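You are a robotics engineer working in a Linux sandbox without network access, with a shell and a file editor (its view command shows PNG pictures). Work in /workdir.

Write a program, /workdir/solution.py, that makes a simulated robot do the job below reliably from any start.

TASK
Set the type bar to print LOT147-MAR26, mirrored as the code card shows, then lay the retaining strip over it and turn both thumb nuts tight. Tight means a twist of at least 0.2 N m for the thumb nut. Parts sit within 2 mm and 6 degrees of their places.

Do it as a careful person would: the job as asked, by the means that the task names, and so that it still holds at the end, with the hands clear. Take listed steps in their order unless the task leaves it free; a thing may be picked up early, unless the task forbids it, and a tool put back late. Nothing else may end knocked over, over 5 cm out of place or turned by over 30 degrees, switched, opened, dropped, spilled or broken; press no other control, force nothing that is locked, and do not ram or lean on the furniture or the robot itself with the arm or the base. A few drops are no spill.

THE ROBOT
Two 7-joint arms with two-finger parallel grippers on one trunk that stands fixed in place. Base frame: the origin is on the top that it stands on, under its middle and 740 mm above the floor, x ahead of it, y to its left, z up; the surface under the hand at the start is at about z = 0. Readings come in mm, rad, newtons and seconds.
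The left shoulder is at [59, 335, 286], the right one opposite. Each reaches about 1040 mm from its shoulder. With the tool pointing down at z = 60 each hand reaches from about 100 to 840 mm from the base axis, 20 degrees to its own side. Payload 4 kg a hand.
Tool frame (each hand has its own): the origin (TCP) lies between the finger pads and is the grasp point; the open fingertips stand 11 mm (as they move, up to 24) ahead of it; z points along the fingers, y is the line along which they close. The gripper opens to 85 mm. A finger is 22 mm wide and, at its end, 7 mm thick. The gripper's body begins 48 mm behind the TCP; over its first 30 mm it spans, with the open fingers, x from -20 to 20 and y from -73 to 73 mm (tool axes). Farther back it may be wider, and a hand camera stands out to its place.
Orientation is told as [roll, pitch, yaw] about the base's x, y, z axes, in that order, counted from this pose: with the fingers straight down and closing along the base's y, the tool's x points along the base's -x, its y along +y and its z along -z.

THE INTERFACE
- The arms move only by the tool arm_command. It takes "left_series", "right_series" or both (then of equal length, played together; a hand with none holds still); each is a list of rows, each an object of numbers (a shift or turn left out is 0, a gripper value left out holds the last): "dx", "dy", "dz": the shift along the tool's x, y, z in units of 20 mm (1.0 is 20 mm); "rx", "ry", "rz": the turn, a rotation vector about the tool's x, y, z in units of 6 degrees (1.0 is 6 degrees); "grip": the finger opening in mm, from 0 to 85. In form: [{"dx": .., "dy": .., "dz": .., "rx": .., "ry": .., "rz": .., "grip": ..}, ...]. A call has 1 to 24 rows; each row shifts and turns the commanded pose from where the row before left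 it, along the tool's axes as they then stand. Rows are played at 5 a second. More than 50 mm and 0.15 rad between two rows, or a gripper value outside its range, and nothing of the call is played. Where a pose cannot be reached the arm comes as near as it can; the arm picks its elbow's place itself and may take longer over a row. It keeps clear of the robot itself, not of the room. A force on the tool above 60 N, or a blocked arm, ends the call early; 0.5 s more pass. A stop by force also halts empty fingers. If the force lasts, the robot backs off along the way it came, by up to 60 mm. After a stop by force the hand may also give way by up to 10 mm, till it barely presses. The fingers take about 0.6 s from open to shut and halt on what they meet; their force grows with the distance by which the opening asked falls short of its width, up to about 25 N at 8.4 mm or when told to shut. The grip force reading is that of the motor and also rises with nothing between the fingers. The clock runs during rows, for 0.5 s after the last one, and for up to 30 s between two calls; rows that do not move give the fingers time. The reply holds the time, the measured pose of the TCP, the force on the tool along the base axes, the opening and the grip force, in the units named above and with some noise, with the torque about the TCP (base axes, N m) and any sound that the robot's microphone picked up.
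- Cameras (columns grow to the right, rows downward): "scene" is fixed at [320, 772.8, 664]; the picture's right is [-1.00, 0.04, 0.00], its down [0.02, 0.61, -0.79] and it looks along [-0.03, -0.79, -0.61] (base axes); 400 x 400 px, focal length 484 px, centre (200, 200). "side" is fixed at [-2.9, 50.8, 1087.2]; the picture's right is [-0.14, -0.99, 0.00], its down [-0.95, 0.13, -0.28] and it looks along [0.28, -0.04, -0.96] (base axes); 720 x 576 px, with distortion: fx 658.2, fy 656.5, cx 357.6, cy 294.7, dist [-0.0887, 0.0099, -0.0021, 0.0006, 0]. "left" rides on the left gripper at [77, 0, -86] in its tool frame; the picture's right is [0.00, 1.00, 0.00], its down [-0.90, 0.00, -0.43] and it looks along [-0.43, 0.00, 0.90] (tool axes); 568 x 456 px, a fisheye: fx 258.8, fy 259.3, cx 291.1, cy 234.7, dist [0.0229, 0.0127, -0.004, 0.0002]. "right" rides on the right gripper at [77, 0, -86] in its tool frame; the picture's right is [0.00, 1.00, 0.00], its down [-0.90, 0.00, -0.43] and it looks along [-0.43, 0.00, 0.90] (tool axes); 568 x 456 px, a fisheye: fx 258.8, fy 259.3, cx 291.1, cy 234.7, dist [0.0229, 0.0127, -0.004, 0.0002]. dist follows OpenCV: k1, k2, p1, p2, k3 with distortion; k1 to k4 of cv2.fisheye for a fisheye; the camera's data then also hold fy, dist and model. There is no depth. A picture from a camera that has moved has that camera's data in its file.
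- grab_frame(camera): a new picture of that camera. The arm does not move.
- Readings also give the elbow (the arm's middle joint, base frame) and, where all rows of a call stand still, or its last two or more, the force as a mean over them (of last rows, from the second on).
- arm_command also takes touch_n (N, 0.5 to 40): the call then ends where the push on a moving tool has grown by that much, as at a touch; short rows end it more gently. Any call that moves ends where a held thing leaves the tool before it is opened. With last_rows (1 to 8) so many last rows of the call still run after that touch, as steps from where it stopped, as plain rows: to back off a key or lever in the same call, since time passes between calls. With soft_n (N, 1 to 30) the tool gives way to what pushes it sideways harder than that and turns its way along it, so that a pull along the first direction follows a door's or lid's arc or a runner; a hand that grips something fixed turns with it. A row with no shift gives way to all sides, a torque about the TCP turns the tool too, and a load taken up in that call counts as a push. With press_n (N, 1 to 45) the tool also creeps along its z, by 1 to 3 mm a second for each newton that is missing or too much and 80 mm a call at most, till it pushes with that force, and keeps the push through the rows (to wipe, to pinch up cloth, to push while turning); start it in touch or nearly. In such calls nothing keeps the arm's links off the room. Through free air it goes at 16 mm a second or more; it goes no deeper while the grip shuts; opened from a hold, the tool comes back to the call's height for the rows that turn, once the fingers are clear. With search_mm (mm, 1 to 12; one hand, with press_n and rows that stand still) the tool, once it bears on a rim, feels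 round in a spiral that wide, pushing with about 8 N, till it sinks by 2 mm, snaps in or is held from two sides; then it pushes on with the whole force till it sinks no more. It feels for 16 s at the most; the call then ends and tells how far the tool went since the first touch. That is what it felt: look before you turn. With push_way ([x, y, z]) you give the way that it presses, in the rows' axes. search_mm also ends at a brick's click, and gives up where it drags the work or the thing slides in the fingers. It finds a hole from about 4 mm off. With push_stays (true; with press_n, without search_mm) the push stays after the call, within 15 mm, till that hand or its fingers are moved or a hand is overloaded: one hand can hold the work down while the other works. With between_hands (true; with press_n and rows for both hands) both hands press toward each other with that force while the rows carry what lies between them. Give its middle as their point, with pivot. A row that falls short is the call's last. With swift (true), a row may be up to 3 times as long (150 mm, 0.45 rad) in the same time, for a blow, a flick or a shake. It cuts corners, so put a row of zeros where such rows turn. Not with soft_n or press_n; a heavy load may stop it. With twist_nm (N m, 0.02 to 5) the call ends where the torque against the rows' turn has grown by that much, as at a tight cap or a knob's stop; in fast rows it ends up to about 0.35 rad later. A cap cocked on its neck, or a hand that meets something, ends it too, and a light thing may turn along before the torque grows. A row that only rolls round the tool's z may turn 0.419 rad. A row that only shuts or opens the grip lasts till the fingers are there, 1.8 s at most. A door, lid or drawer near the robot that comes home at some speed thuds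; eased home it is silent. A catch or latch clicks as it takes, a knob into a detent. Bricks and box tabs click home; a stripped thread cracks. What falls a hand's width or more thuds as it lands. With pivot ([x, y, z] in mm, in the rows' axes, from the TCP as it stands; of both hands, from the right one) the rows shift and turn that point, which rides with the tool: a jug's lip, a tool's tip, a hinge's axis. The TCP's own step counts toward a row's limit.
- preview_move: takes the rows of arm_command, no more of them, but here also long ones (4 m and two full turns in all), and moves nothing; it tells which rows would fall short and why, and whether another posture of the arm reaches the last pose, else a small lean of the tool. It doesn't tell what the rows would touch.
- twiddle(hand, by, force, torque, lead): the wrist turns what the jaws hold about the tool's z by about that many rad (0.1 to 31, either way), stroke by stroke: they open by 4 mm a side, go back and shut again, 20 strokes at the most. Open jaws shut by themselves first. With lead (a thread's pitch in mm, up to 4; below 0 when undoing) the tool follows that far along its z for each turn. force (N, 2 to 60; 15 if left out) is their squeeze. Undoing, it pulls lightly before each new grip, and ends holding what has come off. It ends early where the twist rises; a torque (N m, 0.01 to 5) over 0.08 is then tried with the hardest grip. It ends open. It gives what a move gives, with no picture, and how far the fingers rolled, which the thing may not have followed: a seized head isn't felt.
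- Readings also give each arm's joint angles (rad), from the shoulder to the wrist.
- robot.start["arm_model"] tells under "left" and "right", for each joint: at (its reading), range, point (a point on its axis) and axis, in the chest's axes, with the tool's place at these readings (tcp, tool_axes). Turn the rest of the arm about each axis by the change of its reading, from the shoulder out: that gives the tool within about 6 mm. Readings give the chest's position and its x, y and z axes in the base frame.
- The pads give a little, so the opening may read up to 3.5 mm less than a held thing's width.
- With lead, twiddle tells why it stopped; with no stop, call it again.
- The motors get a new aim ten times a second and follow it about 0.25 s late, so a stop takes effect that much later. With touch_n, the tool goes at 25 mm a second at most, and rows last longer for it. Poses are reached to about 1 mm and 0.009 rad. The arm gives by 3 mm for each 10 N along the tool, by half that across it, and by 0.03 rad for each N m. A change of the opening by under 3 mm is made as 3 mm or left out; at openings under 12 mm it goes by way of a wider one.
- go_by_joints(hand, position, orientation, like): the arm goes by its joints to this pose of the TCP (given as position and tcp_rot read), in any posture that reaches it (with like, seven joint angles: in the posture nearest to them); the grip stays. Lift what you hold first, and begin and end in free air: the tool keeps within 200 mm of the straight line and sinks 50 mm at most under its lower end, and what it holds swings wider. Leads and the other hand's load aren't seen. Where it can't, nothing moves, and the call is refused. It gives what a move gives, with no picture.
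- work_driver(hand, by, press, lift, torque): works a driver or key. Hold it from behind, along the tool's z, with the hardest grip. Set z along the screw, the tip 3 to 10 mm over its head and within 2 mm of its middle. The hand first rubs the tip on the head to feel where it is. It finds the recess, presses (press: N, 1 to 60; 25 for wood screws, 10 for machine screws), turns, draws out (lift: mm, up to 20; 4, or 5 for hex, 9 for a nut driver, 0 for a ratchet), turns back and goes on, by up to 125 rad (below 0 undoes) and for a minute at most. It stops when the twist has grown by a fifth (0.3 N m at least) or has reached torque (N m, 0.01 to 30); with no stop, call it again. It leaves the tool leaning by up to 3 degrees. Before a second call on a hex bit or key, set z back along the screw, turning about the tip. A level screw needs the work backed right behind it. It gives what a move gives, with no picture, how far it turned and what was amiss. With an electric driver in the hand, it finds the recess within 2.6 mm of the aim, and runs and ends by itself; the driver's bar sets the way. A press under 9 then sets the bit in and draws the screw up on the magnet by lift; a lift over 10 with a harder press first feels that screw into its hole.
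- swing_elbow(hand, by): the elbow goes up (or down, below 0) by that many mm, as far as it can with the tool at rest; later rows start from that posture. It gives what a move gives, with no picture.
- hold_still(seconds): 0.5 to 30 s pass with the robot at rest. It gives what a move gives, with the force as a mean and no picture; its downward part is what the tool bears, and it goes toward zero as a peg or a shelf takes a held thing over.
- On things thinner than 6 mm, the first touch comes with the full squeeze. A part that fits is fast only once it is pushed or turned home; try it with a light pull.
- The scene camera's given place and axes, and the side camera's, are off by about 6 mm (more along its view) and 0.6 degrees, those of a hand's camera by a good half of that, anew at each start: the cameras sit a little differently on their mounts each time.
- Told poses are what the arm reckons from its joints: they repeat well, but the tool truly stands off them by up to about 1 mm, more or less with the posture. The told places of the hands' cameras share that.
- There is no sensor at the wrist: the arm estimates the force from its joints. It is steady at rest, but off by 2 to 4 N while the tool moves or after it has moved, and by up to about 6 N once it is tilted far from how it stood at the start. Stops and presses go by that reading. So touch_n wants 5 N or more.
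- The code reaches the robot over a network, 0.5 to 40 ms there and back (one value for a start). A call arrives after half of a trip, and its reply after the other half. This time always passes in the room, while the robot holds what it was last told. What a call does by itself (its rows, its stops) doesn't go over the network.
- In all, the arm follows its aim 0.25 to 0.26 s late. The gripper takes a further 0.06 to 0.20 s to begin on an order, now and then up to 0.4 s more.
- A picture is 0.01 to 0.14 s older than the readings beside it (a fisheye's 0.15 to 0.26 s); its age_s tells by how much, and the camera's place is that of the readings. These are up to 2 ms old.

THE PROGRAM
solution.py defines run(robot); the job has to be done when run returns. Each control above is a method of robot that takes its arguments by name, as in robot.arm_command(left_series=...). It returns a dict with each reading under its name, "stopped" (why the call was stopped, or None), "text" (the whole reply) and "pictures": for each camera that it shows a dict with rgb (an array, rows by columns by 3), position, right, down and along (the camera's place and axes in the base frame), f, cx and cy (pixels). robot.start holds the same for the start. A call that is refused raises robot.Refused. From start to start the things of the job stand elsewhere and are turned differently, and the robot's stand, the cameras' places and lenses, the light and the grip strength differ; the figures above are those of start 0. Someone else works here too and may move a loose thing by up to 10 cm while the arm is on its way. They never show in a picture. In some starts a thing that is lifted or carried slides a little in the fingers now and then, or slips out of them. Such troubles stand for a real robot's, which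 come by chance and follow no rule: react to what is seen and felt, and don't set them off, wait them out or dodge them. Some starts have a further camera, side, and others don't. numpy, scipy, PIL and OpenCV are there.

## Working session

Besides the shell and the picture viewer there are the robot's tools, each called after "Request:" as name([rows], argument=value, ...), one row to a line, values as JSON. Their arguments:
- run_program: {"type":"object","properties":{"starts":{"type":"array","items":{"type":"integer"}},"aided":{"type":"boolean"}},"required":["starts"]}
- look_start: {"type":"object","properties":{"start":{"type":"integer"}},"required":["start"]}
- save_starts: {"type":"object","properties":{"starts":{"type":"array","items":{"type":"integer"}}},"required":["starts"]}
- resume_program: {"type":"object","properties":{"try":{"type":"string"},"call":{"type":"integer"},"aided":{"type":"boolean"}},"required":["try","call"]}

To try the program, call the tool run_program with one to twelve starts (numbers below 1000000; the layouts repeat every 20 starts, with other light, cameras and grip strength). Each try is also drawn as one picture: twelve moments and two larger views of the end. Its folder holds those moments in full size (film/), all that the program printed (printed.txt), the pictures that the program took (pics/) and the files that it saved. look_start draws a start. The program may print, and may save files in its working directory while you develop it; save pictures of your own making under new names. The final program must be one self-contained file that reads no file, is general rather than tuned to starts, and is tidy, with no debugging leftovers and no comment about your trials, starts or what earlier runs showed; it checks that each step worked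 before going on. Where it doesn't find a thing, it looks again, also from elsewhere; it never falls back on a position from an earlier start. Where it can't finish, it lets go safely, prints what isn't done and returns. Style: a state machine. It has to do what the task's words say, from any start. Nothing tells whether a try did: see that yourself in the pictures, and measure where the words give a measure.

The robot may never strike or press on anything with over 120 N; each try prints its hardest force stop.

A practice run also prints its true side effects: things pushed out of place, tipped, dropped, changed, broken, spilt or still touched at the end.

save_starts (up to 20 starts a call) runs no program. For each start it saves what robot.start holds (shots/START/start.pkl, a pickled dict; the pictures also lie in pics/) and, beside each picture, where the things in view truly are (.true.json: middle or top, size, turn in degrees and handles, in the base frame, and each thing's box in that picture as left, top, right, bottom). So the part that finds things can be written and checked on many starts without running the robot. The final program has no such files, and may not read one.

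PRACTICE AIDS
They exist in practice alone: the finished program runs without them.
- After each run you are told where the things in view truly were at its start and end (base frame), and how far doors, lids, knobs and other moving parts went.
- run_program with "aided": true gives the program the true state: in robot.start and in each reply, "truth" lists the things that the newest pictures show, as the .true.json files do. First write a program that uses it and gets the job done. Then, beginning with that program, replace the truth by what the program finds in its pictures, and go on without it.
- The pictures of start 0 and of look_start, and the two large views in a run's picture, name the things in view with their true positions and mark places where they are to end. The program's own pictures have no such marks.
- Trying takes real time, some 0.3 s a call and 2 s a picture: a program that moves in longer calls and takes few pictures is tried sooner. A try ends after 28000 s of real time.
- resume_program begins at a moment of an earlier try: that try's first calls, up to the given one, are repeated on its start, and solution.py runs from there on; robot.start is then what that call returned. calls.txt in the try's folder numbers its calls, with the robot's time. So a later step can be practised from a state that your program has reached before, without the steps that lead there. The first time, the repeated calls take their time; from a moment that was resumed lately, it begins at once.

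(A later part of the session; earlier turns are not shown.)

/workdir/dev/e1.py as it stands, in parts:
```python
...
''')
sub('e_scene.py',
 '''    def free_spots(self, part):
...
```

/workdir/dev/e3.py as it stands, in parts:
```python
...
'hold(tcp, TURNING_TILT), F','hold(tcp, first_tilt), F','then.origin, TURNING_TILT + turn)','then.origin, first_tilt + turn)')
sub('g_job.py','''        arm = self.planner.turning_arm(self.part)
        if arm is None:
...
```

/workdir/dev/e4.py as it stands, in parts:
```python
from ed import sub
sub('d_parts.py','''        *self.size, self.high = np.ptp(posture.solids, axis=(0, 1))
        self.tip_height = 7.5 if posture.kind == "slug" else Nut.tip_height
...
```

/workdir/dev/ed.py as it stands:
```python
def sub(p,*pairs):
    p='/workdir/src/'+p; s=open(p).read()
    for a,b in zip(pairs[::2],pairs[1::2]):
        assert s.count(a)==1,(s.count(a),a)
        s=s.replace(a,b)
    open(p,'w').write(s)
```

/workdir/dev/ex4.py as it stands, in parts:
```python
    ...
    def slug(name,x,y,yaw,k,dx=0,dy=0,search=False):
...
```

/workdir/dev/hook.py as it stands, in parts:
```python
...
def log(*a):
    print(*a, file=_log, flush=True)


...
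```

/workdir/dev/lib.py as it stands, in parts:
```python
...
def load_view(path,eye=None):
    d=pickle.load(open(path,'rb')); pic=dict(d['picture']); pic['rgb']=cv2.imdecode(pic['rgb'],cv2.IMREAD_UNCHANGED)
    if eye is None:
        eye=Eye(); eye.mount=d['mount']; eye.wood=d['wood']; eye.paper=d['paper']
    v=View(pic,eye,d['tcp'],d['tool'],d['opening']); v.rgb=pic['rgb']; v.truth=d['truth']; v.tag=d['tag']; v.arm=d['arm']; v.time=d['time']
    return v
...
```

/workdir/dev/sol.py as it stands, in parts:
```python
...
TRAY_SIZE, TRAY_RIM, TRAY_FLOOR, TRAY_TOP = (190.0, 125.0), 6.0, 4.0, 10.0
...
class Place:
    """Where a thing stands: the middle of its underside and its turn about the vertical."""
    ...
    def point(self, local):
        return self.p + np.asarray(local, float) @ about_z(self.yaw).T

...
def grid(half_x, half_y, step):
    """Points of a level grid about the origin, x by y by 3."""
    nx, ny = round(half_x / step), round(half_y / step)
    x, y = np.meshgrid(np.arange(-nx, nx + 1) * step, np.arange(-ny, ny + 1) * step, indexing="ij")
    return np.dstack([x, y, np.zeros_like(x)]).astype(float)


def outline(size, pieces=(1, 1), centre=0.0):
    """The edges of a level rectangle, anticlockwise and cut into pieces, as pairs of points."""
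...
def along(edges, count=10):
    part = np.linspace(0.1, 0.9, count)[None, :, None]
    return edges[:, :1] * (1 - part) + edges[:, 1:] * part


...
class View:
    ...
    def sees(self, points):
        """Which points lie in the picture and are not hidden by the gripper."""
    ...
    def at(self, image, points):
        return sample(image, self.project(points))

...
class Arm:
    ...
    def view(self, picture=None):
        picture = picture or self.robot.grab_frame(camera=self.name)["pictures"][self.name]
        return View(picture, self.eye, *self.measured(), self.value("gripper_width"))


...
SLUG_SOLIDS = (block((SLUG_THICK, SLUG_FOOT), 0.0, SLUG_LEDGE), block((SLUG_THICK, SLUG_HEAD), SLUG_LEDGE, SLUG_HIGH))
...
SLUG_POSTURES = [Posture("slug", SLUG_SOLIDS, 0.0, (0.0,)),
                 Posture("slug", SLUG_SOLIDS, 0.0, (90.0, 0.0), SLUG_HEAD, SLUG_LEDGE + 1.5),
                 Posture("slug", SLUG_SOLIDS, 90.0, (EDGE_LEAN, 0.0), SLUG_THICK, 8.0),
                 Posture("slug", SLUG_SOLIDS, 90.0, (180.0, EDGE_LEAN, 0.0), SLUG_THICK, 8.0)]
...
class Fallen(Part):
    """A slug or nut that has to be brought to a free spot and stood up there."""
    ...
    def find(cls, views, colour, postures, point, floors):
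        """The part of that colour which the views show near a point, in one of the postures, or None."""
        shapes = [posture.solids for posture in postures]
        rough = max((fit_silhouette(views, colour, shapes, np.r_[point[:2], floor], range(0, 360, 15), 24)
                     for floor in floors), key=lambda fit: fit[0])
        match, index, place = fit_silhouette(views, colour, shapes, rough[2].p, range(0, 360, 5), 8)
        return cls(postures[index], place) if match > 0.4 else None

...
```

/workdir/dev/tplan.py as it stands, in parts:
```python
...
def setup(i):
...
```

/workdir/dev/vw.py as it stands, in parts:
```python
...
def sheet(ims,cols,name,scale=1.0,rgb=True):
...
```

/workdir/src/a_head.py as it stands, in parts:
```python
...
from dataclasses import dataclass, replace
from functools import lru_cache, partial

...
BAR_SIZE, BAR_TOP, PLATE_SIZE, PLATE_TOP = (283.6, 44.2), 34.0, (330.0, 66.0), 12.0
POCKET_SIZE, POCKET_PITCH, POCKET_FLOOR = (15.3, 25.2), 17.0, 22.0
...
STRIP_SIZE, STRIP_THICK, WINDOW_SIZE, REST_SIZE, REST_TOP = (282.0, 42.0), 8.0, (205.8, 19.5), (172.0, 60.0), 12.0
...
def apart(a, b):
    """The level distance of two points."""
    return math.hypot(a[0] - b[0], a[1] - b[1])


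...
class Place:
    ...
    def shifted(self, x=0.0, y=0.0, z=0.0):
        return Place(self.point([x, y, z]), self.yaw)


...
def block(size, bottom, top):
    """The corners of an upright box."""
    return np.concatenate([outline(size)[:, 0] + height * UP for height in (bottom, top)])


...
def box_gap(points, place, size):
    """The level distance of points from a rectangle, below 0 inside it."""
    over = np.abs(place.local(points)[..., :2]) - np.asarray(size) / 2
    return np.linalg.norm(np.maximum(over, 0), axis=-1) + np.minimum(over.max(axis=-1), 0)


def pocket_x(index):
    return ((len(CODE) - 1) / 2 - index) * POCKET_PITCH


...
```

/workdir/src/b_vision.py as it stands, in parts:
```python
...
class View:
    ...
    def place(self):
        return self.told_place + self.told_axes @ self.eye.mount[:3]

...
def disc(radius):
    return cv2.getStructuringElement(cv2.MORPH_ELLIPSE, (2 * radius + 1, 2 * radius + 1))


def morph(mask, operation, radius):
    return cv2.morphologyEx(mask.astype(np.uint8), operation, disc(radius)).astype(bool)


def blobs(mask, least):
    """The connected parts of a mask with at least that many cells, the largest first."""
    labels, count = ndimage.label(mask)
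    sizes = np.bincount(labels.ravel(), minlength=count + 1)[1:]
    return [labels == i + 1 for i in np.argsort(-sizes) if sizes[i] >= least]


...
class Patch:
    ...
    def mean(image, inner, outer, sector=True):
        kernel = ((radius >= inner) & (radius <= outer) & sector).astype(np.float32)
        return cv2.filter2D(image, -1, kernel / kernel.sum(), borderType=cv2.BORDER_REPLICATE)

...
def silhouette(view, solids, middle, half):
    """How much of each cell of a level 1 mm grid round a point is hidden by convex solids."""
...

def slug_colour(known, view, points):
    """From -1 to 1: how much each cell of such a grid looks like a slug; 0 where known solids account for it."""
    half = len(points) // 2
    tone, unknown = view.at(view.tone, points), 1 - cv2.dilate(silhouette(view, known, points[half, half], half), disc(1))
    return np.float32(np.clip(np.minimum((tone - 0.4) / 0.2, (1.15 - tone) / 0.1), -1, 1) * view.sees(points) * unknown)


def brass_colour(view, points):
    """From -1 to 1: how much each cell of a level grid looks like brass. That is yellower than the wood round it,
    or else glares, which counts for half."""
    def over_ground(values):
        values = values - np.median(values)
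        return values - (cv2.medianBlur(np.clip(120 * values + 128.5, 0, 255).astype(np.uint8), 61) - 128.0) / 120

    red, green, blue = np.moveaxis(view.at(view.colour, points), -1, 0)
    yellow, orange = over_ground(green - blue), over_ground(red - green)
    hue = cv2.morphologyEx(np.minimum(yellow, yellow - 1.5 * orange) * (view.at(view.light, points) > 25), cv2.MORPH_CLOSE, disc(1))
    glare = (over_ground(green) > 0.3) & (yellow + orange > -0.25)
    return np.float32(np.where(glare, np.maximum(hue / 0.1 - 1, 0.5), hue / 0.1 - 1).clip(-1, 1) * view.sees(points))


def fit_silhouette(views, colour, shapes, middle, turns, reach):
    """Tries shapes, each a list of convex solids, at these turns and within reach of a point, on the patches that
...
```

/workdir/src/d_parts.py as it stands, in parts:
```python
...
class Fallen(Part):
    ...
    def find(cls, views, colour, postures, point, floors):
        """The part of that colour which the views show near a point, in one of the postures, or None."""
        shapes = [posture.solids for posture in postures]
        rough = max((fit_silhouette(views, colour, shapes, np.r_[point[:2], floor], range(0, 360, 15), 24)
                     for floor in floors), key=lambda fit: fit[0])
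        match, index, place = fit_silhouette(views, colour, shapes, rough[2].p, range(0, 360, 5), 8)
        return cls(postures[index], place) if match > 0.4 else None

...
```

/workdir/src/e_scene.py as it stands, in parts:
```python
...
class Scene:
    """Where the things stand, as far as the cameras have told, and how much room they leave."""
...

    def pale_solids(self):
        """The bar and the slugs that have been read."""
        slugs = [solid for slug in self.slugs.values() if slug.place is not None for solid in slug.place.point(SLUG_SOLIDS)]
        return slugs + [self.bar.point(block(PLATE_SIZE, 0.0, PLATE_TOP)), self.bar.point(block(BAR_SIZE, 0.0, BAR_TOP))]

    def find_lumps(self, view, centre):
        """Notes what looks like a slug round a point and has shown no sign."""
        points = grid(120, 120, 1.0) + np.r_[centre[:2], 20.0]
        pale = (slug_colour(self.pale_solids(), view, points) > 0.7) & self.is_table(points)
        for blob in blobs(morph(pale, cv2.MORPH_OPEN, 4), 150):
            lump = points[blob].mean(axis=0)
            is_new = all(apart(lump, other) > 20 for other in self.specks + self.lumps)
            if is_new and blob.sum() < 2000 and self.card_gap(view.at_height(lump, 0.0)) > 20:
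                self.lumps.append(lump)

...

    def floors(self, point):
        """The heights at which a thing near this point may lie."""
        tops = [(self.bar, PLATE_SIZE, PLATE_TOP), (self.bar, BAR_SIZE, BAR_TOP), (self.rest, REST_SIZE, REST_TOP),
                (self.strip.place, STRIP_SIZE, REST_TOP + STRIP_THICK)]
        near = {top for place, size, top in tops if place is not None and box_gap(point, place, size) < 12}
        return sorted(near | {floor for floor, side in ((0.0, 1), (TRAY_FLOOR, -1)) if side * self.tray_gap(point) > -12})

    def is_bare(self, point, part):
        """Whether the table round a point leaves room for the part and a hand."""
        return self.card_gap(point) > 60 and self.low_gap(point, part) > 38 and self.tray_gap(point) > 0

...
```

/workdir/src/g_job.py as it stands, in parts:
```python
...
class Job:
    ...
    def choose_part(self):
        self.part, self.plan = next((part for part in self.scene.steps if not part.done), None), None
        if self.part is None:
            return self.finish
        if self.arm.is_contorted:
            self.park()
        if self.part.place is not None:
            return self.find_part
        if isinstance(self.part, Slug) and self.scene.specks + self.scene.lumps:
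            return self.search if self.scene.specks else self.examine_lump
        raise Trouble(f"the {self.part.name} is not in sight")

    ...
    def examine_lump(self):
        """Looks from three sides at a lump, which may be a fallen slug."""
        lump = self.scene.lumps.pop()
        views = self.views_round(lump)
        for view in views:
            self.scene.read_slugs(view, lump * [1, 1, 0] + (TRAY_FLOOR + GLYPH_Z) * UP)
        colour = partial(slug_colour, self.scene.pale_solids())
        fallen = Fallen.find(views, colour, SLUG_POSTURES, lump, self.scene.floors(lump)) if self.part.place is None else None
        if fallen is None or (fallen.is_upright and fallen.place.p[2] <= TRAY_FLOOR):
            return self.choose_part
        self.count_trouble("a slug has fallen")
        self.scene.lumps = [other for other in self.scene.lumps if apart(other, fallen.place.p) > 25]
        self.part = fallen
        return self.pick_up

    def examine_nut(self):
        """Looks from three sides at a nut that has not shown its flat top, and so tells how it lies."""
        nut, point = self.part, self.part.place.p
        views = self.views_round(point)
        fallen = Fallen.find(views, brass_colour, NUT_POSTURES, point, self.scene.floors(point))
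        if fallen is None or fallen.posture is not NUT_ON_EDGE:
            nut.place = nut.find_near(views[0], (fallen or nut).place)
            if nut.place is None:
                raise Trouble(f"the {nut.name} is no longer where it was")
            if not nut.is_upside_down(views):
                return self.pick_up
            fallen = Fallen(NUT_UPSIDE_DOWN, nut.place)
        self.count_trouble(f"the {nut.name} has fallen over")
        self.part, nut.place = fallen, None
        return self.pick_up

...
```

Request:
run_program(starts=[71,72,73,74], aided=true)

```text
start 71: the program ran to its end; ended at 289 s after 148 calls; force stops 0; side effects: none; picture: runs/026_start71/film.png
truly, at the start (base frame, mm): letter l slug middle [418.0, -326.0, 21.0], turned -79.0 degrees; letter o slug middle [361.0, -333.0, 21.0], turned -86.0 degrees; letter t slug middle [290.0, 232.0, 21.0], turned 102.0 degrees; figure one slug middle [355.0, 201.0, 21.0], turned -78.0 degrees; figure four slug middle [373.0, -421.0, 21.0], turned -84.0 degrees; figure seven slug middle [281.0, 275.0, 21.0], turned -83.0 degrees; dash slug middle [329.0, 330.0, 21.0], turned -74.0 degrees; letter m slug middle [347.0, 244.0, 21.0], turned -83.0 degrees; letter a slug middle [272.0, 318.0, 21.0], turned -76.0 degrees; letter r slug middle [412.0, -282.0, 21.0], turned 103.0 degrees; figure two slug middle [355.0, -290.0, 21.0], turned 101.0 degrees; figure six slug middle [338.0, 287.0, 21.0], turned -76.0 degrees; retaining strip middle [445.0, -50.0, 16.0], turned -90.0 degrees; thumb nut middle [342.0, -92.0, 6.0], turned 138.0 degrees; thumb nut middle [365.0, -2.0, 6.0], turned -121.0 degrees; code card middle [640.0, 162.0, 133.0], turned -105.0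 degrees
truly, at the end (base frame, mm): letter l slug middle [265.0, -144.0, 39.0], turned -90.0 degrees; letter o slug middle [265.0, -127.0, 39.0], turned -89.0 degrees; letter t slug middle [265.0, -109.0, 39.0], turned -90.0 degrees; figure one slug middle [284.0, 25.0, 51.0], turned -79.0 degrees; figure four slug middle [123.0, -3.0, 7.0], turned -65.0 degrees; figure seven slug middle [279.0, -86.0, 51.0], turned -101.0 degrees; dash slug middle [329.0, 330.0, 21.0], turned -74.0 degrees; letter m slug middle [347.0, 244.0, 21.0], turned -83.0 degrees; letter a slug middle [272.0, 318.0, 21.0], turned -76.0 degrees; letter r slug middle [412.0, -282.0, 21.0], turned 103.0 degrees; figure two slug middle [355.0, -290.0, 21.0], turned 101.0 degrees; figure six slug middle [338.0, 287.0, 21.0], turned -76.0 degrees; retaining strip middle [445.0, -50.0, 16.0], turned -90.0 degrees; thumb nut middle [342.0, -92.0, 6.0], turned 138.0 degrees; thumb nut middle [365.0, -2.0, 6.0], turned -121.0 degrees; strip rest middle [445.0, -50.0, 6.0], turned -90.0 degrees

start 72: the program ran to its end; ended at 294 s after 147 calls; force stops 0; side effects: none; picture: runs/026_start72/film.png
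truly, at the start (base frame, mm): letter l slug middle [431.0, -296.0, 21.0], turned -103.0 degrees; letter o slug middle [375.0, -280.0, 21.0], turned -110.0 degrees; letter t slug middle [371.0, 206.0, 21.0], turned 92.0 degrees; figure one slug middle [429.0, 163.0, 21.0], turned -88.0 degrees; figure four slug middle [352.0, -365.0, 21.0], turned -108.0 degrees; figure seven slug middle [371.0, 250.0, 21.0], turned -93.0 degrees; dash slug middle [428.0, 295.0, 21.0], turned -84.0 degrees; letter m slug middle [429.0, 207.0, 21.0], turned -93.0 degrees; letter a slug middle [370.0, 294.0, 21.0], turned -86.0 degrees; letter r slug middle [443.0, -253.0, 21.0], turned 79.0 degrees; figure two slug middle [387.0, -238.0, 21.0], turned 77.0 degrees; figure six slug middle [429.0, 251.0, 21.0], turned -86.0 degrees; retaining strip middle [445.0, -50.0, 16.0], turned -90.0 degrees; thumb nut middle [264.0, 224.0, 6.0], turned 88.0 degrees; thumb nut middle [317.0, 39.0, 6.0], turned 52.0 degrees; type leaflet middle [633.0, -310.0, 133.0], turned -81.0 degrees
truly, at the end (base frame, mm): letter l slug middle [265.0, -143.0, 39.0], turned -90.0 degrees; letter o slug middle [265.0, -126.0, 39.0], turned -90.0 degrees; letter t slug middle [265.0, -110.0, 39.0], turned -91.0 degrees; figure one slug middle [265.0, 14.0, 41.0], turned -90.0 degrees; figure four slug middle [278.0, -35.0, 51.0], turned -93.0 degrees; figure seven slug middle [205.0, -111.0, 7.0], turned -27.0 degrees; dash slug middle [428.0, 295.0, 21.0], turned -84.0 degrees; letter m slug middle [429.0, 207.0, 21.0], turned -93.0 degrees; letter a slug middle [370.0, 294.0, 21.0], turned -86.0 degrees; letter r slug middle [443.0, -253.0, 21.0], turned 79.0 degrees; figure two slug middle [387.0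, -238.0, 21.0], turned 77.0 degrees; figure six slug middle [429.0, 251.0, 21.0], turned -86.0 degrees; retaining strip middle [445.0, -50.0, 16.0], turned -90.0 degrees; thumb nut middle [264.0, 224.0, 6.0], turned 88.0 degrees; thumb nut middle [317.0, 39.0, 6.0], turned 52.0 degrees; strip rest middle [445.0, -50.0, 6.0], turned -90.0 degrees

start 73: the program ran to its end; ended at 291 s after 154 calls; force stops 0; side effects: none; picture: runs/026_start73/film.png
truly, at the start (base frame, mm): letter l slug middle [394.0, -313.0, 21.0], turned -56.0 degrees; letter o slug middle [344.0, -344.0, 21.0], turned -63.0 degrees; letter t slug middle [308.0, 235.0, 21.0], turned 83.0 degrees; figure one slug middle [359.0, 184.0, 21.0], turned -97.0 degrees; figure four slug middle [390.0, -419.0, 21.0], turned -61.0 degrees; figure seven slug middle [314.0, 279.0, 21.0], turned -102.0 degrees; dash slug middle [377.0, 314.0, 21.0], turned -93.0 degrees; letter m slug middle [365.0, 227.0, 21.0], turned -102.0 degrees; letter a slug middle [320.0, 322.0, 21.0], turned -95.0 degrees; letter r slug middle [371.0, -276.0, 21.0], turned 126.0 degrees; figure two slug middle [321.0, -306.0, 21.0], turned 124.0 degrees; figure six slug middle [371.0, 271.0, 21.0], turned -95.0 degrees; retaining strip middle [445.0, -50.0, 16.0], turned -90.0 degrees; thumb nut middle [529.0, 74.0, 6.0], turned 169.0 degrees; thumb nut middle [466.0, 133.0, 6.0], turned 7.0 degrees; type leaflet middle [625.0, -332.0, 133.0], turned -92.0 degrees
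truly, at the end (base frame, mm): letter l slug middle [265.0, -143.0, 39.0], turned -90.0 degrees; letter o slug middle [265.0, -126.0, 39.0], turned -89.0 degrees; letter t slug middle [265.0, -109.0, 39.0], turned -90.0 degrees; figure one slug middle [260.0, 19.0, 41.0], turned 125.0 degrees; figure four slug middle [262.0, -77.0, 41.0], turned -144.0 degrees; figure seven slug middle [248.0, -30.0, 51.0], turned -82.0 degrees; dash slug middle [377.0, 314.0, 21.0], turned -93.0 degrees; letter m slug middle [365.0, 227.0, 21.0], turned -102.0 degrees; letter a slug middle [320.0, 322.0, 21.0], turned -95.0 degrees; letter r slug middle [371.0, -276.0, 21.0], turned 126.0 degrees; figure two slug middle [321.0, -306.0, 21.0], turned 124.0 degrees; figure six slug middle [371.0, 271.0, 21.0], turned -95.0 degrees; retaining strip middle [445.0, -50.0, 16.0], turned -90.0 degrees; thumb nut middle [529.0, 74.0, 6.0], turned 169.0 degrees; thumb nut middle [466.0, 133.0, 6.0], turned 7.0 degrees; strip rest middle [445.0, -50.0, 6.0], turned -90.0 degrees

start 74: the program ran to its end; ended at 324 s after 163 calls; force stops 0; side effects: none; picture: runs/026_start74/film.png
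truly, at the start (base frame, mm): letter l slug middle [281.0, -305.0, 21.0], turned -81.0 degrees; letter o slug middle [223.0, -311.0, 21.0], turned -88.0 degrees; letter t slug middle [345.0, 181.0, 21.0], turned 101.0 degrees; figure one slug middle [410.0, 148.0, 21.0], turned -79.0 degrees; figure four slug middle [233.0, -398.0, 21.0], turned -86.0 degrees; figure seven slug middle [338.0, 225.0, 21.0], turned -84.0 degrees; dash slug middle [387.0, 278.0, 21.0], turned -75.0 degrees; letter m slug middle [402.0, 191.0, 21.0], turned -84.0 degrees; letter a slug middle [330.0, 268.0, 21.0], turned -77.0 degrees; letter r slug middle [276.0, -261.0, 21.0], turned 101.0 degrees; figure two slug middle [218.0, -267.0, 21.0], turned 99.0 degrees; figure six slug middle [395.0, 234.0, 21.0], turned -77.0 degrees; retaining strip middle [395.0, -50.0, 16.0], turned -90.0 degrees; thumb nut middle [110.0, 56.0, 6.0], turned 33.0 degrees; thumb nut middle [336.0, -184.0, 6.0], turned -116.0 degrees; code card middle [593.0, 165.0, 133.0], turned -89.0 degrees
truly, at the end (base frame, mm): letter l slug middle [215.0, -144.0, 39.0], turned -90.0 degrees; letter o slug middle [215.0, -127.0, 39.0], turned -89.0 degrees; letter t slug middle [215.0, -110.0, 39.0], turned -90.0 degrees; figure one slug middle [85.0, -49.0, 7.0], turned 157.0 degrees; figure four slug middle [204.0, 27.0, 51.0], turned -110.0 degrees; figure seven slug middle [216.0, -43.0, 41.0], turned 56.0 degrees; dash slug middle [387.0, 278.0, 21.0], turned -75.0 degrees; letter m slug middle [402.0, 191.0, 21.0], turned -84.0 degrees; letter a slug middle [330.0, 268.0, 21.0], turned -77.0 degrees; letter r slug middle [276.0, -261.0, 21.0], turned 101.0 degrees; figure two slug middle [218.0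, -267.0, 21.0], turned 99.0 degrees; figure six slug middle [395.0, 234.0, 21.0], turned -77.0 degrees; retaining strip middle [395.0, -50.0, 16.0], turned -90.0 degrees; thumb nut middle [110.0, 56.0, 6.0], turned 33.0 degrees; thumb nut middle [336.0, -184.0, 6.0], turned -116.0 degrees; strip rest middle [395.0, -50.0, 6.0], turned -90.0 degrees
```

```bash
cd /workdir/dev; cat > t52.py <<'EOF'
from lib import *
import re
def barof(run):
    L=open(f'/workdir/runs/{run}/log.txt').read()
    m=re.findall(r"\[(-?[\d.]+), (-?[\d.]+), 0.0\]@(-?[\d.]+)'",[l for l in L.split('\n') if 'calibrate' in l][0])[-1]
    return Place(np.array([float(m[0]),float(m[1]),0]),float(m[2]))
if __name__=='__main__':
  ims=[]
  for run in sorted(os.path.basename(r) for r in glob.glob('/workdir/runs/026_*')):
    bar=barof(run)
    V=[v for v in (load_view(f) for f in sorted(glob.glob(f'/workdir/runs/{run}/view_*.pkl'))) if v.tag=='bar']
    v=V[1]
    pts=bar.point(grid(170,50,0.6)+[0,0,34]).transpose(1,0,2)
    rgb=v.at(v.rgb.astype(np.float32),pts); t=v.at(v.tone,pts)
    rim=bar.point(along(outline((270,34),(8,1)))+[0,0,34]); ref=np.median(v.at(v.tone,rim)[v.sees(rim)])
    print(run,ref,np.percentile(v.at(v.tone,rim)[v.sees(rim)],[5,25,75,95]))
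    ims+= [np.clip(rgb,0,255).astype(np.uint8), cv2.applyColorMap(np.clip((t/ref-0.4)/0.9*255,0,255).astype(np.uint8),cv2.COLORMAP_JET)[...,::-1]]
  sheet(ims,2,'onbar.png')
EOF
python t52.py; cat vw.py | head -30
```

```text
026_start71 1.0614507 [0.64747027 1.04661682 1.07449326 1.10397495]
026_start72 1.0188987 [0.89824633 0.99126546 1.04432142 1.08590081]
026_start73 1.0813959 [0.86178798 1.06061316 1.09047541 1.10008511]
026_start74 1.0632973 [0.93998711 1.02847603 1.08962113 1.1079029 ]
import pickle,cv2,numpy as np,sys
def load(run,i): return pickle.load(open(f'/workdir/runs/{run}/snap_{i:03d}.pkl','rb'))
def sheet(ims,cols,name,scale=1.0,rgb=True):
    ims=[cv2.resize(i,None,fx=scale,fy=scale,interpolation=cv2.INTER_CUBIC) if scale!=1 else i for i in ims]
    ims=[np.dstack([i]*3) if i.ndim==2 else i for i in ims]
    h=max(i.shape[0] for i in ims); w=max(i.shape[1] for i in ims)
    rows=(len(ims)+cols-1)//cols
    out=np.zeros((rows*(h+2),cols*(w+2),3),np.uint8)
    for k,i in enumerate(ims):
        r,c=divmod(k,cols); out[r*(h+2):r*(h+2)+i.shape[0],c*(w+2):c*(w+2)+i.shape[1]]=np.clip(i,0,255)
    cv2.imwrite('/workdir/v/'+name,out[...,::-1] if rgb else out)
```

View /workdir/v/onbar.png

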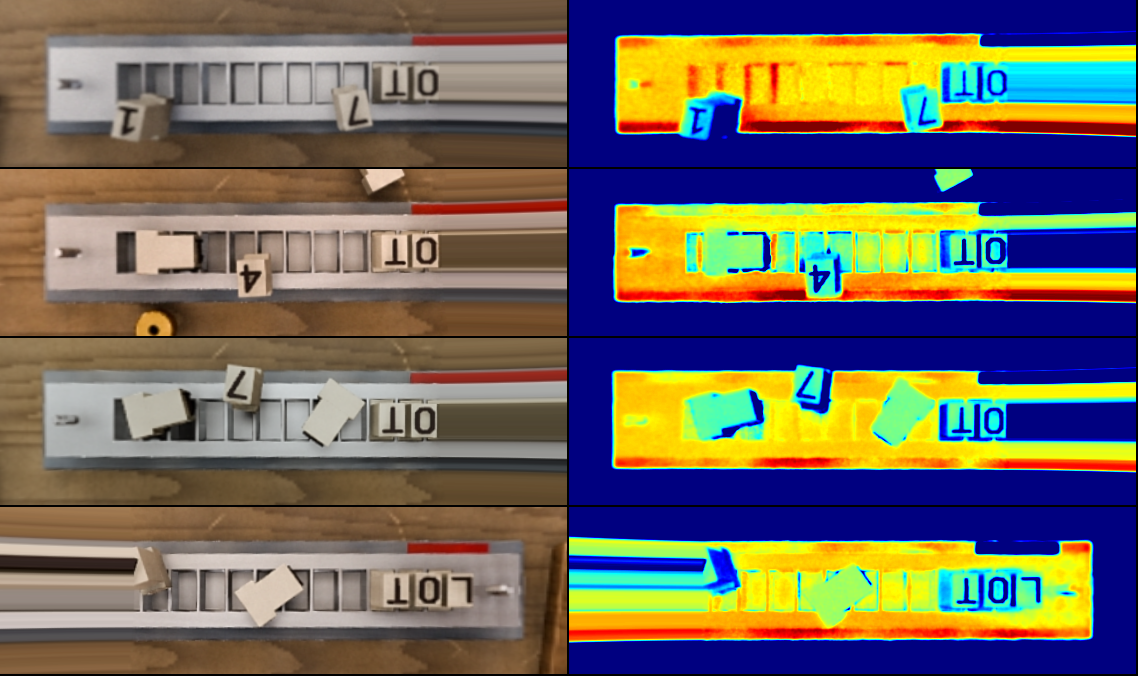

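```bash
cd /workdir/dev; cat > e5.py <<'EOF'
from ed import sub
sub('b_vision.py','''def slug_colour(known, view, points):
    """From -1 to 1: how much each cell of such a grid looks like a slug; 0 where known solids account for it."""
    half = len(points) // 2
    tone, unknown = view.at(view.tone, points), 1 - cv2.dilate(silhouette(view, known, points[half, half], half), disc(1))
    return np.float32(np.clip(np.minimum((tone - 0.4) / 0.2, (1.15 - tone) / 0.1), -1, 1) * view.sees(points) * unknown)
''','''def slug_colour(known, steel, view, points):
    """From -1 to 1: how much each cell of such a grid looks like a slug. That is bluer than wood and warmer than the
    steel solids behind it. It is 0 where known solids account for the cell."""
    half, tone = len(points) // 2, view.at(view.tone, points)
    hidden, backed = (cv2.dilate(silhouette(view, solids, points[half, half], half), disc(1)) for solids in (known, steel))
    weight, backed = view.sees(points) * (1 - hidden), backed > 0.5
    steel_tone = np.percentile(np.r_[tone[backed & (weight > 0.5)], 1.0], 60)
    warmth = np.where(backed, (0.9 * steel_tone - tone) / 0.05, (1.15 - tone) / 0.1)
    return np.float32(np.clip(np.minimum((tone - 0.4) / 0.2, warmth), -1, 1) * weight)
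''')
sub('e_scene.py','''    def pale_solids(self):
        """The bar and the slugs that have been read."""
        slugs = [solid for slug in self.slugs.values() if slug.place is not None for solid in slug.place.point(SLUG_SOLIDS)]
        return slugs + [self.bar.point(block(PLATE_SIZE, 0.0, PLATE_TOP)), self.bar.point(block(BAR_SIZE, 0.0, BAR_TOP))]
''','''    def lump_colour(self, view, points):
        """Marks what looks like a slug and is none of those that have been read."""
        known = [solid for slug in self.slugs.values() if slug.place is not None for solid in slug.place.point(SLUG_SOLIDS)]
        return slug_colour(known, self.bar.point([block(PLATE_SIZE, 0.0, PLATE_TOP), block(BAR_SIZE, 0.0, BAR_TOP)]), view, points)
''','''slug_colour(self.pale_solids(), view, points)''','''self.lump_colour(view, points)''',
'''        tops = [(self.bar, PLATE_SIZE, PLATE_TOP), (self.bar, BAR_SIZE, BAR_TOP), (self.rest, REST_SIZE, REST_TOP),
                (self.strip.place, STRIP_SIZE, REST_TOP + STRIP_THICK)]
''','''        tops = [(self.bar, PLATE_SIZE, PLATE_TOP), (self.bar, BAR_SIZE, BAR_TOP), (self.bar, WINDOW_SIZE, POCKET_FLOOR),
                (self.rest, REST_SIZE, REST_TOP)]
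        tops += [(part.place, part.size, part.place.p[2] + part.high) for part in self.steps
                 if part.place is not None and (part.done or part is self.strip)]
''')
sub('g_job.py','''        colour = partial(slug_colour, self.scene.pale_solids())
        fallen = Fallen.find(views, colour, SLUG_POSTURES, lump, self.scene.floors(lump)) if self.part.place is None else None
''','''        if self.part.place is not None:
            return self.find_part
        fallen = Fallen.find(views, self.scene.lump_colour, SLUG_POSTURES, lump, self.scene.floors(lump))
''')
sub('a_head.py','from functools import lru_cache, partial','from functools import lru_cache')
EOF
python e5.py; cat > t53.py <<'EOF'
from t52 import *
from tplan import setup
ims=[]
for run in sorted(os.path.basename(r) for r in glob.glob('/workdir/runs/026_*')):
    bar=barof(run); sc=Scene(setup(0).arms); sc.bar=bar
    for n,sg in enumerate('LOT'): sc.slugs[sg].place=bar.shifted(pocket_x(n),0,22); sc.slugs[sg].done=True
    A=[load_view(f) for f in sorted(glob.glob(f'/workdir/runs/{run}/view_*.pkl'))]
    V=[v for v in A if v.tag=='bar'][:3]
    for v,x in zip(V,(-100,0,100)):
        pts=grid(100,100,1.0)+bar.point([x,0,45])
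        c=sc.lump_colour(v,pts); m=morph((c>0.5)&(box_gap(pts,bar,PLATE_SIZE)<20),cv2.MORPH_OPEN,4)
        print(run,x,[(np.round(pts[b].mean(0)[:2]).tolist(),int(b.sum())) for b in blobs(m,100)])
        ims.append(np.dstack([(c+1)*127,(c+1)*127*(1-m),(c+1)*127]).astype(np.uint8)[::-1,::-1])
    tags=list(dict.fromkeys(v.tag for v in A if v.tag.startswith('round')))
    for tg in tags:
        W=[v for v in A if v.tag==tg]; c=np.array([float(x) for x in re.findall(r'-?[\d]+\.?',tg[tg.index('['):])])
        t=[t for t in W[0].truth if t['name'] in tg and apart(t['centre'],c)<3]
        p=c*[1,1,0]+[5,-6,0]; import time; t0=time.time()
        shapes=[po.solids for po in SLUG_POSTURES]
        R=[fit_silhouette(W,sc.lump_colour,shapes,np.r_[p[:2],f],range(0,360,15),24) for f in sc.floors(p)]
        f=Fallen.find(W,sc.lump_colour,SLUG_POSTURES,p,sc.floors(p))
        print('   ',tg,t and (t[0]['yaw'],t[0].get('tilt')),[(fl,round(r[0],2),r[1]) for fl,r in zip(sc.floors(p),R)],'->',f and (f.posture.leans,np.round(f.place.p).tolist(),f.place.yaw),'%.0fs'%(time.time()-t0))
sheet(ims,6,'onbar2.png')
EOF
python t53.py
```

```text
026_start71 -100 [([282.0, 25.0], 376)]
026_start71 0 [([277.0, -87.0], 373), ([280.0, 31.0], 171)]
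026_start71 100 [([280.0, -79.0], 351)]
    round figure one slug[284.  25.  51.] (-79.0, 0) [(0.0, np.float32(0.12), 3), (12.0, np.float32(0.33), 3), (34.0, np.float32(0.63), 0)] -> ((0.0,), [284.0, 26.0, 34.0], 100) 7s
    round figure seven slug[279. -86.  51.] (-101.0, 0) [(0.0, np.float32(0.21), 3), (12.0, np.float32(0.45), 3), (22.0, np.float32(0.53), 3), (34.0, np.float32(0.56), 0), (np.float64(56.0), np.float32(0.0), 0)] -> ((0.0,), [279.0, -86.0, 34.0], 80) 13s
026_start72 -100 [([277.0, -32.0], 285)]
026_start72 0 [([265.0, -30.0], 290), ([220.0, -106.0], 281), ([267.0, 24.0], 137)]
026_start72 100 [([221.0, -118.0], 340)]
    round figure one slug[265.  14.  41.] (-90.0, 90) [(0.0, np.float32(0.29), 2), (12.0, np.float32(0.31), 2), (22.0, np.float32(0.26), 1), (34.0, np.float32(0.19), 1)] -> None 9s
    round figure four slug[278. -35.  51.] (-93.0, 0) [(0.0, np.float32(0.41), 3), (12.0, np.float32(0.56), 3), (22.0, np.float32(0.59), 3), (34.0, np.float32(0.59), 0)] -> ((0.0,), [278.0, -35.0, 34.0], 90) 10s
026_start73 -100 [([261.0, 21.0], 707), ([244.0, -28.0], 298)]
026_start73 0 [([261.0, 24.0], 745), ([262.0, -78.0], 678)]
026_start73 100 [([262.0, -77.0], 709)]
    round figure one slug[260.  19.  41.] (125.0, 90) [(0.0, np.float32(0.47), 1), (12.0, np.float32(0.59), 1), (22.0, np.float32(0.61), 1), (34.0, np.float32(0.65), 1)] -> ((90.0, 0.0), [261.0, 19.0, 34.0], 255) 8s
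    round figure four slug[262. -77.  41.] (-144.0, 90) [(0.0, np.float32(0.6), 3), (12.0, np.float32(0.65), 3), (22.0, np.float32(0.6), 1), (34.0, np.float32(0.64), 1)] -> ((180.0, 97.76516601842533, 0.0), [261.0, -82.0, 12.0], 30) 10s
    round figure seven slug[248. -30.  51.] (-82.0, 0) [(0.0, np.float32(0.17), 3), (12.0, np.float32(0.32), 3), (22.0, np.float32(0.44), 3), (34.0, np.float32(0.52), 0)] -> ((0.0,), [248.0, -30.0, 34.0], 100) 11s
026_start74 -100 [([219.0, -30.0], 255)]
026_start74 0 [([206.0, 24.0], 378)]
026_start74 100 []
    round figure four slug[204.  27.  51.] (-110.0, 0) [(0.0, np.float32(0.35), 3), (12.0, np.float32(0.53), 3), (22.0, np.float32(0.49), 3), (34.0, np.float32(0.6), 0)] -> ((0.0,), [205.0, 26.0, 34.0], 70) 11s
    round figure seven slug[216. -43.  41.] (56.0, 90) [(0.0, np.float32(0.35), 3), (12.0, np.float32(0.37), 3), (22.0, np.float32(0.36), 1), (34.0, np.float32(0.42), 1)] -> ((90.0, 0.0), [217.0, -44.0, 34.0], 235) 9s
```

View /workdir/v/onbar2.png

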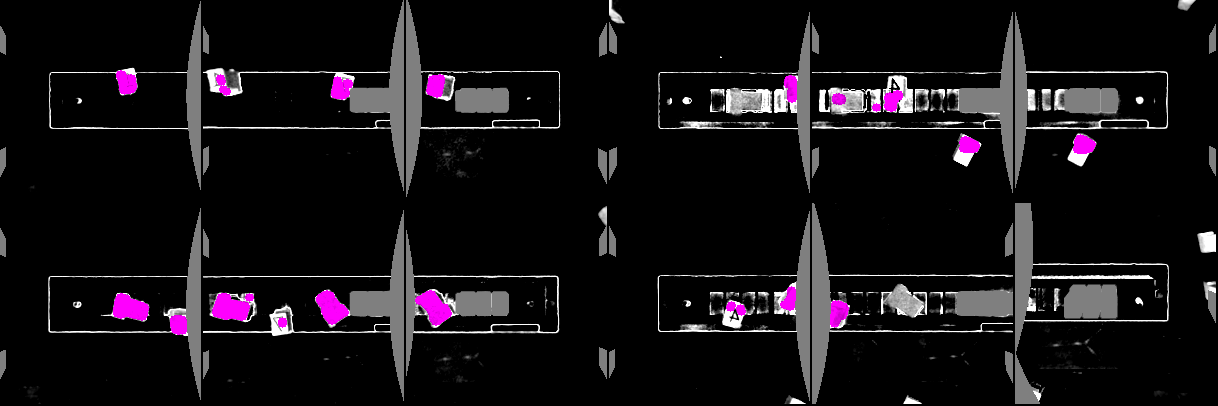

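```bash
cd /workdir/dev; cat > e6.py <<'EOF'
from ed import sub
s=open('/workdir/src/b_vision.py').read()
a=s.index('def slug_colour('); b=s.index('def brass_colour(')
s=s[:a]+'''def slug_colour(known, steel, view, points):
    """From -1 to 1: how much each cell of such a grid looks like a slug, which is bluer than wood and warmer than steel.
    It is 0 where known solids account for the cell, and in shadows before the steel solids, which are warm too."""
    half, tone, light = len(points) // 2, view.at(view.tone, points), view.at(view.light, points)
    hidden, on_steel = (cv2.dilate(silhouette(view, solids, points[half, half], half), disc(1)) for solids in (known, steel))
    weight, warmth = view.sees(points) * (1 - hidden), (1.15 - tone) / 0.1
    on_steel = on_steel * weight > 0.5
    if on_steel.sum() > 500:
        lit = on_steel & (light > 0.75 * np.percentile(light[on_steel], 75))
        warmth = np.where(on_steel, np.minimum((0.93 * np.median(tone[lit]) - tone) / 0.04, lit), warmth)
    return np.float32(np.clip(np.minimum((tone - 0.4) / 0.2, warmth), -1, 1) * weight)


'''+s[b:]
open('/workdir/src/b_vision.py','w').write(s)
s=open('/workdir/src/e_scene.py').read()
a=s.index('    def floors('); b=s.index('    def is_bare(')
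s=s[:a]+'''    def floors(self, point, doubt):
        """The heights at which a thing may lie whose middle is at this point, or off it by up to doubt."""
        tops = [(self.bar, PLATE_SIZE, PLATE_TOP), (self.bar, BAR_SIZE, BAR_TOP), (self.rest, REST_SIZE, REST_TOP)]
        tops += [(tray, TRAY_SIZE, TRAY_FLOOR) for tray in self.trays]
        tops += [(part.place, part.size, part.place.p[2] + part.high) for part in self.steps
                 if part.place is not None and (part.done or part is self.strip)]
        gaps = [(box_gap(point, place, size), top) for place, size, top in tops if place is not None] + [(-math.inf, 0.0)]
        lowest = max(top for gap, top in gaps if gap < -doubt)
        return sorted({top for gap, top in gaps if gap < doubt and top >= lowest})

'''+s[b:]
open('/workdir/src/e_scene.py','w').write(s)
sub('d_parts.py','''        """The part of that colour which the views show near a point, in one of the postures, or None."""
        shapes = [posture.solids for posture in postures]
        rough = max((fit_silhouette(views, colour, shapes, np.r_[point[:2], floor], range(0, 360, 15), 24)
                     for floor in floors), key=lambda fit: fit[0])
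        match, index, place = fit_silhouette(views, colour, shapes, rough[2].p, range(0, 360, 5), 8)
''','''        """The part of that colour which the views show near a point, in one of the postures and on a floor, or None."""
        shapes = [posture.solids for posture in postures]
        fits = [fit_silhouette(views, colour, shapes, np.r_[point[:2], floor], range(0, 360, 15), 24) for floor in floors(point, 20.0)]
        _, _, rough = max(fits, key=lambda fit: fit[0] - 0.3 * (fit[2].p[2] not in floors(fit[2].p, 5.0)))
        match, index, place = fit_silhouette(views, colour, shapes, rough.p, range(0, 360, 5), 8)
''')
sub('g_job.py','self.scene.floors(lump))','self.scene.floors)','self.scene.floors(point))','self.scene.floors)')
s=open('t53.py').read()
s=s.replace("R=[fit_silhouette(W,sc.lump_colour,shapes,np.r_[p[:2],f],range(0,360,15),24) for f in sc.floors(p)]","R=[]; M.clear()").replace("p,sc.floors(p))\n","p,sc.floors)\n").replace("[(fl,round(r[0],2),r[1]) for fl,r in zip(sc.floors(p),R)]","M")
s=s.replace("ims=[]\n","ims=[]; M=[]\n_fs=sol.fit_silhouette\ndef fs(*a):\n    r=_fs(*a); M.append((float(r[2].p[2]),round(float(r[0]),2),r[1])); return r\nsol.fit_silhouette=fs\n",1)
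s=s.replace("m=morph((c>0.5)&(box_gap(pts,bar,PLATE_SIZE)<20),cv2.MORPH_OPEN,4)","m=morph(morph(c>0.5,cv2.MORPH_CLOSE,1)&(box_gap(pts,bar,PLATE_SIZE)<20),cv2.MORPH_OPEN,4)")
open('t53.py','w').write(s)
EOF
python e6.py; python t53.py
```

```text
026_start71 -100 []
026_start71 0 [([275.0, -83.0], 196)]
026_start71 100 []
    round figure one slug[284.  25.  51.] (-79.0, 0) [(0.0, -0.12, 3), (12.0, 0.05, 3), (34.0, 0.31, 0), (34.0, 0.33, 0)] -> None 6s
    round figure seven slug[279. -86.  51.] (-101.0, 0) [(0.0, 0.02, 0), (12.0, 0.17, 3), (34.0, 0.34, 0), (56.0, -0.01, 0), (34.0, 0.35, 0)] -> None 6s
026_start72 -100 [([264.0, 14.0], 711), ([278.0, -32.0], 208)]
026_start72 0 [([265.0, 17.0], 632), ([220.0, -106.0], 281), ([263.0, -45.0], 100)]
026_start72 100 [([221.0, -118.0], 340)]
    round figure one slug[265.  14.  41.] (-90.0, 90) [(12.0, 0.32, 3), (34.0, 0.37, 1), (34.0, 0.39, 1)] -> None 4s
    round figure four slug[278. -35.  51.] (-93.0, 0) [(0.0, 0.23, 3), (12.0, 0.42, 3), (34.0, 0.52, 0), (34.0, 0.54, 0)] -> ((0.0,), [278.0, -35.0, 34.0], 90) 5s
026_start73 -100 [([260.0, 21.0], 629), ([244.0, -28.0], 269)]
026_start73 0 [([260.0, 23.0], 650), ([261.0, -78.0], 645)]
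026_start73 100 [([260.0, -78.0], 673)]
    round figure one slug[260.  19.  41.] (125.0, 90) [(34.0, 0.8, 1), (34.0, 0.79, 1)] -> ((90.0, 0.0), [260.0, 19.0, 34.0], 255) 3s
    round figure four slug[262. -77.  41.] (-144.0, 90) [(34.0, 0.7, 1), (56.0, 0.13, 1), (34.0, 0.75, 1)] -> ((90.0, 0.0), [262.0, -77.0, 34.0], 35) 4s
    round figure seven slug[248. -30.  51.] (-82.0, 0) [(12.0, 0.22, 3), (34.0, 0.42, 0), (34.0, 0.49, 0)] -> ((0.0,), [247.0, -30.0, 34.0], 100) 4s
026_start74 -100 [([217.0, -31.0], 131)]
026_start74 0 [([217.0, -41.0], 634)]
026_start74 100 []
    round figure four slug[204.  27.  51.] (-110.0, 0) [(12.0, 0.22, 3), (34.0, 0.37, 0), (34.0, 0.38, 0)] -> None 5s
    round figure seven slug[216. -43.  41.] (56.0, 90) [(12.0, 0.58, 3), (34.0, 0.69, 1), (34.0, 0.7, 1)] -> ((90.0, 0.0), [217.0, -43.0, 34.0], 235) 5s
```

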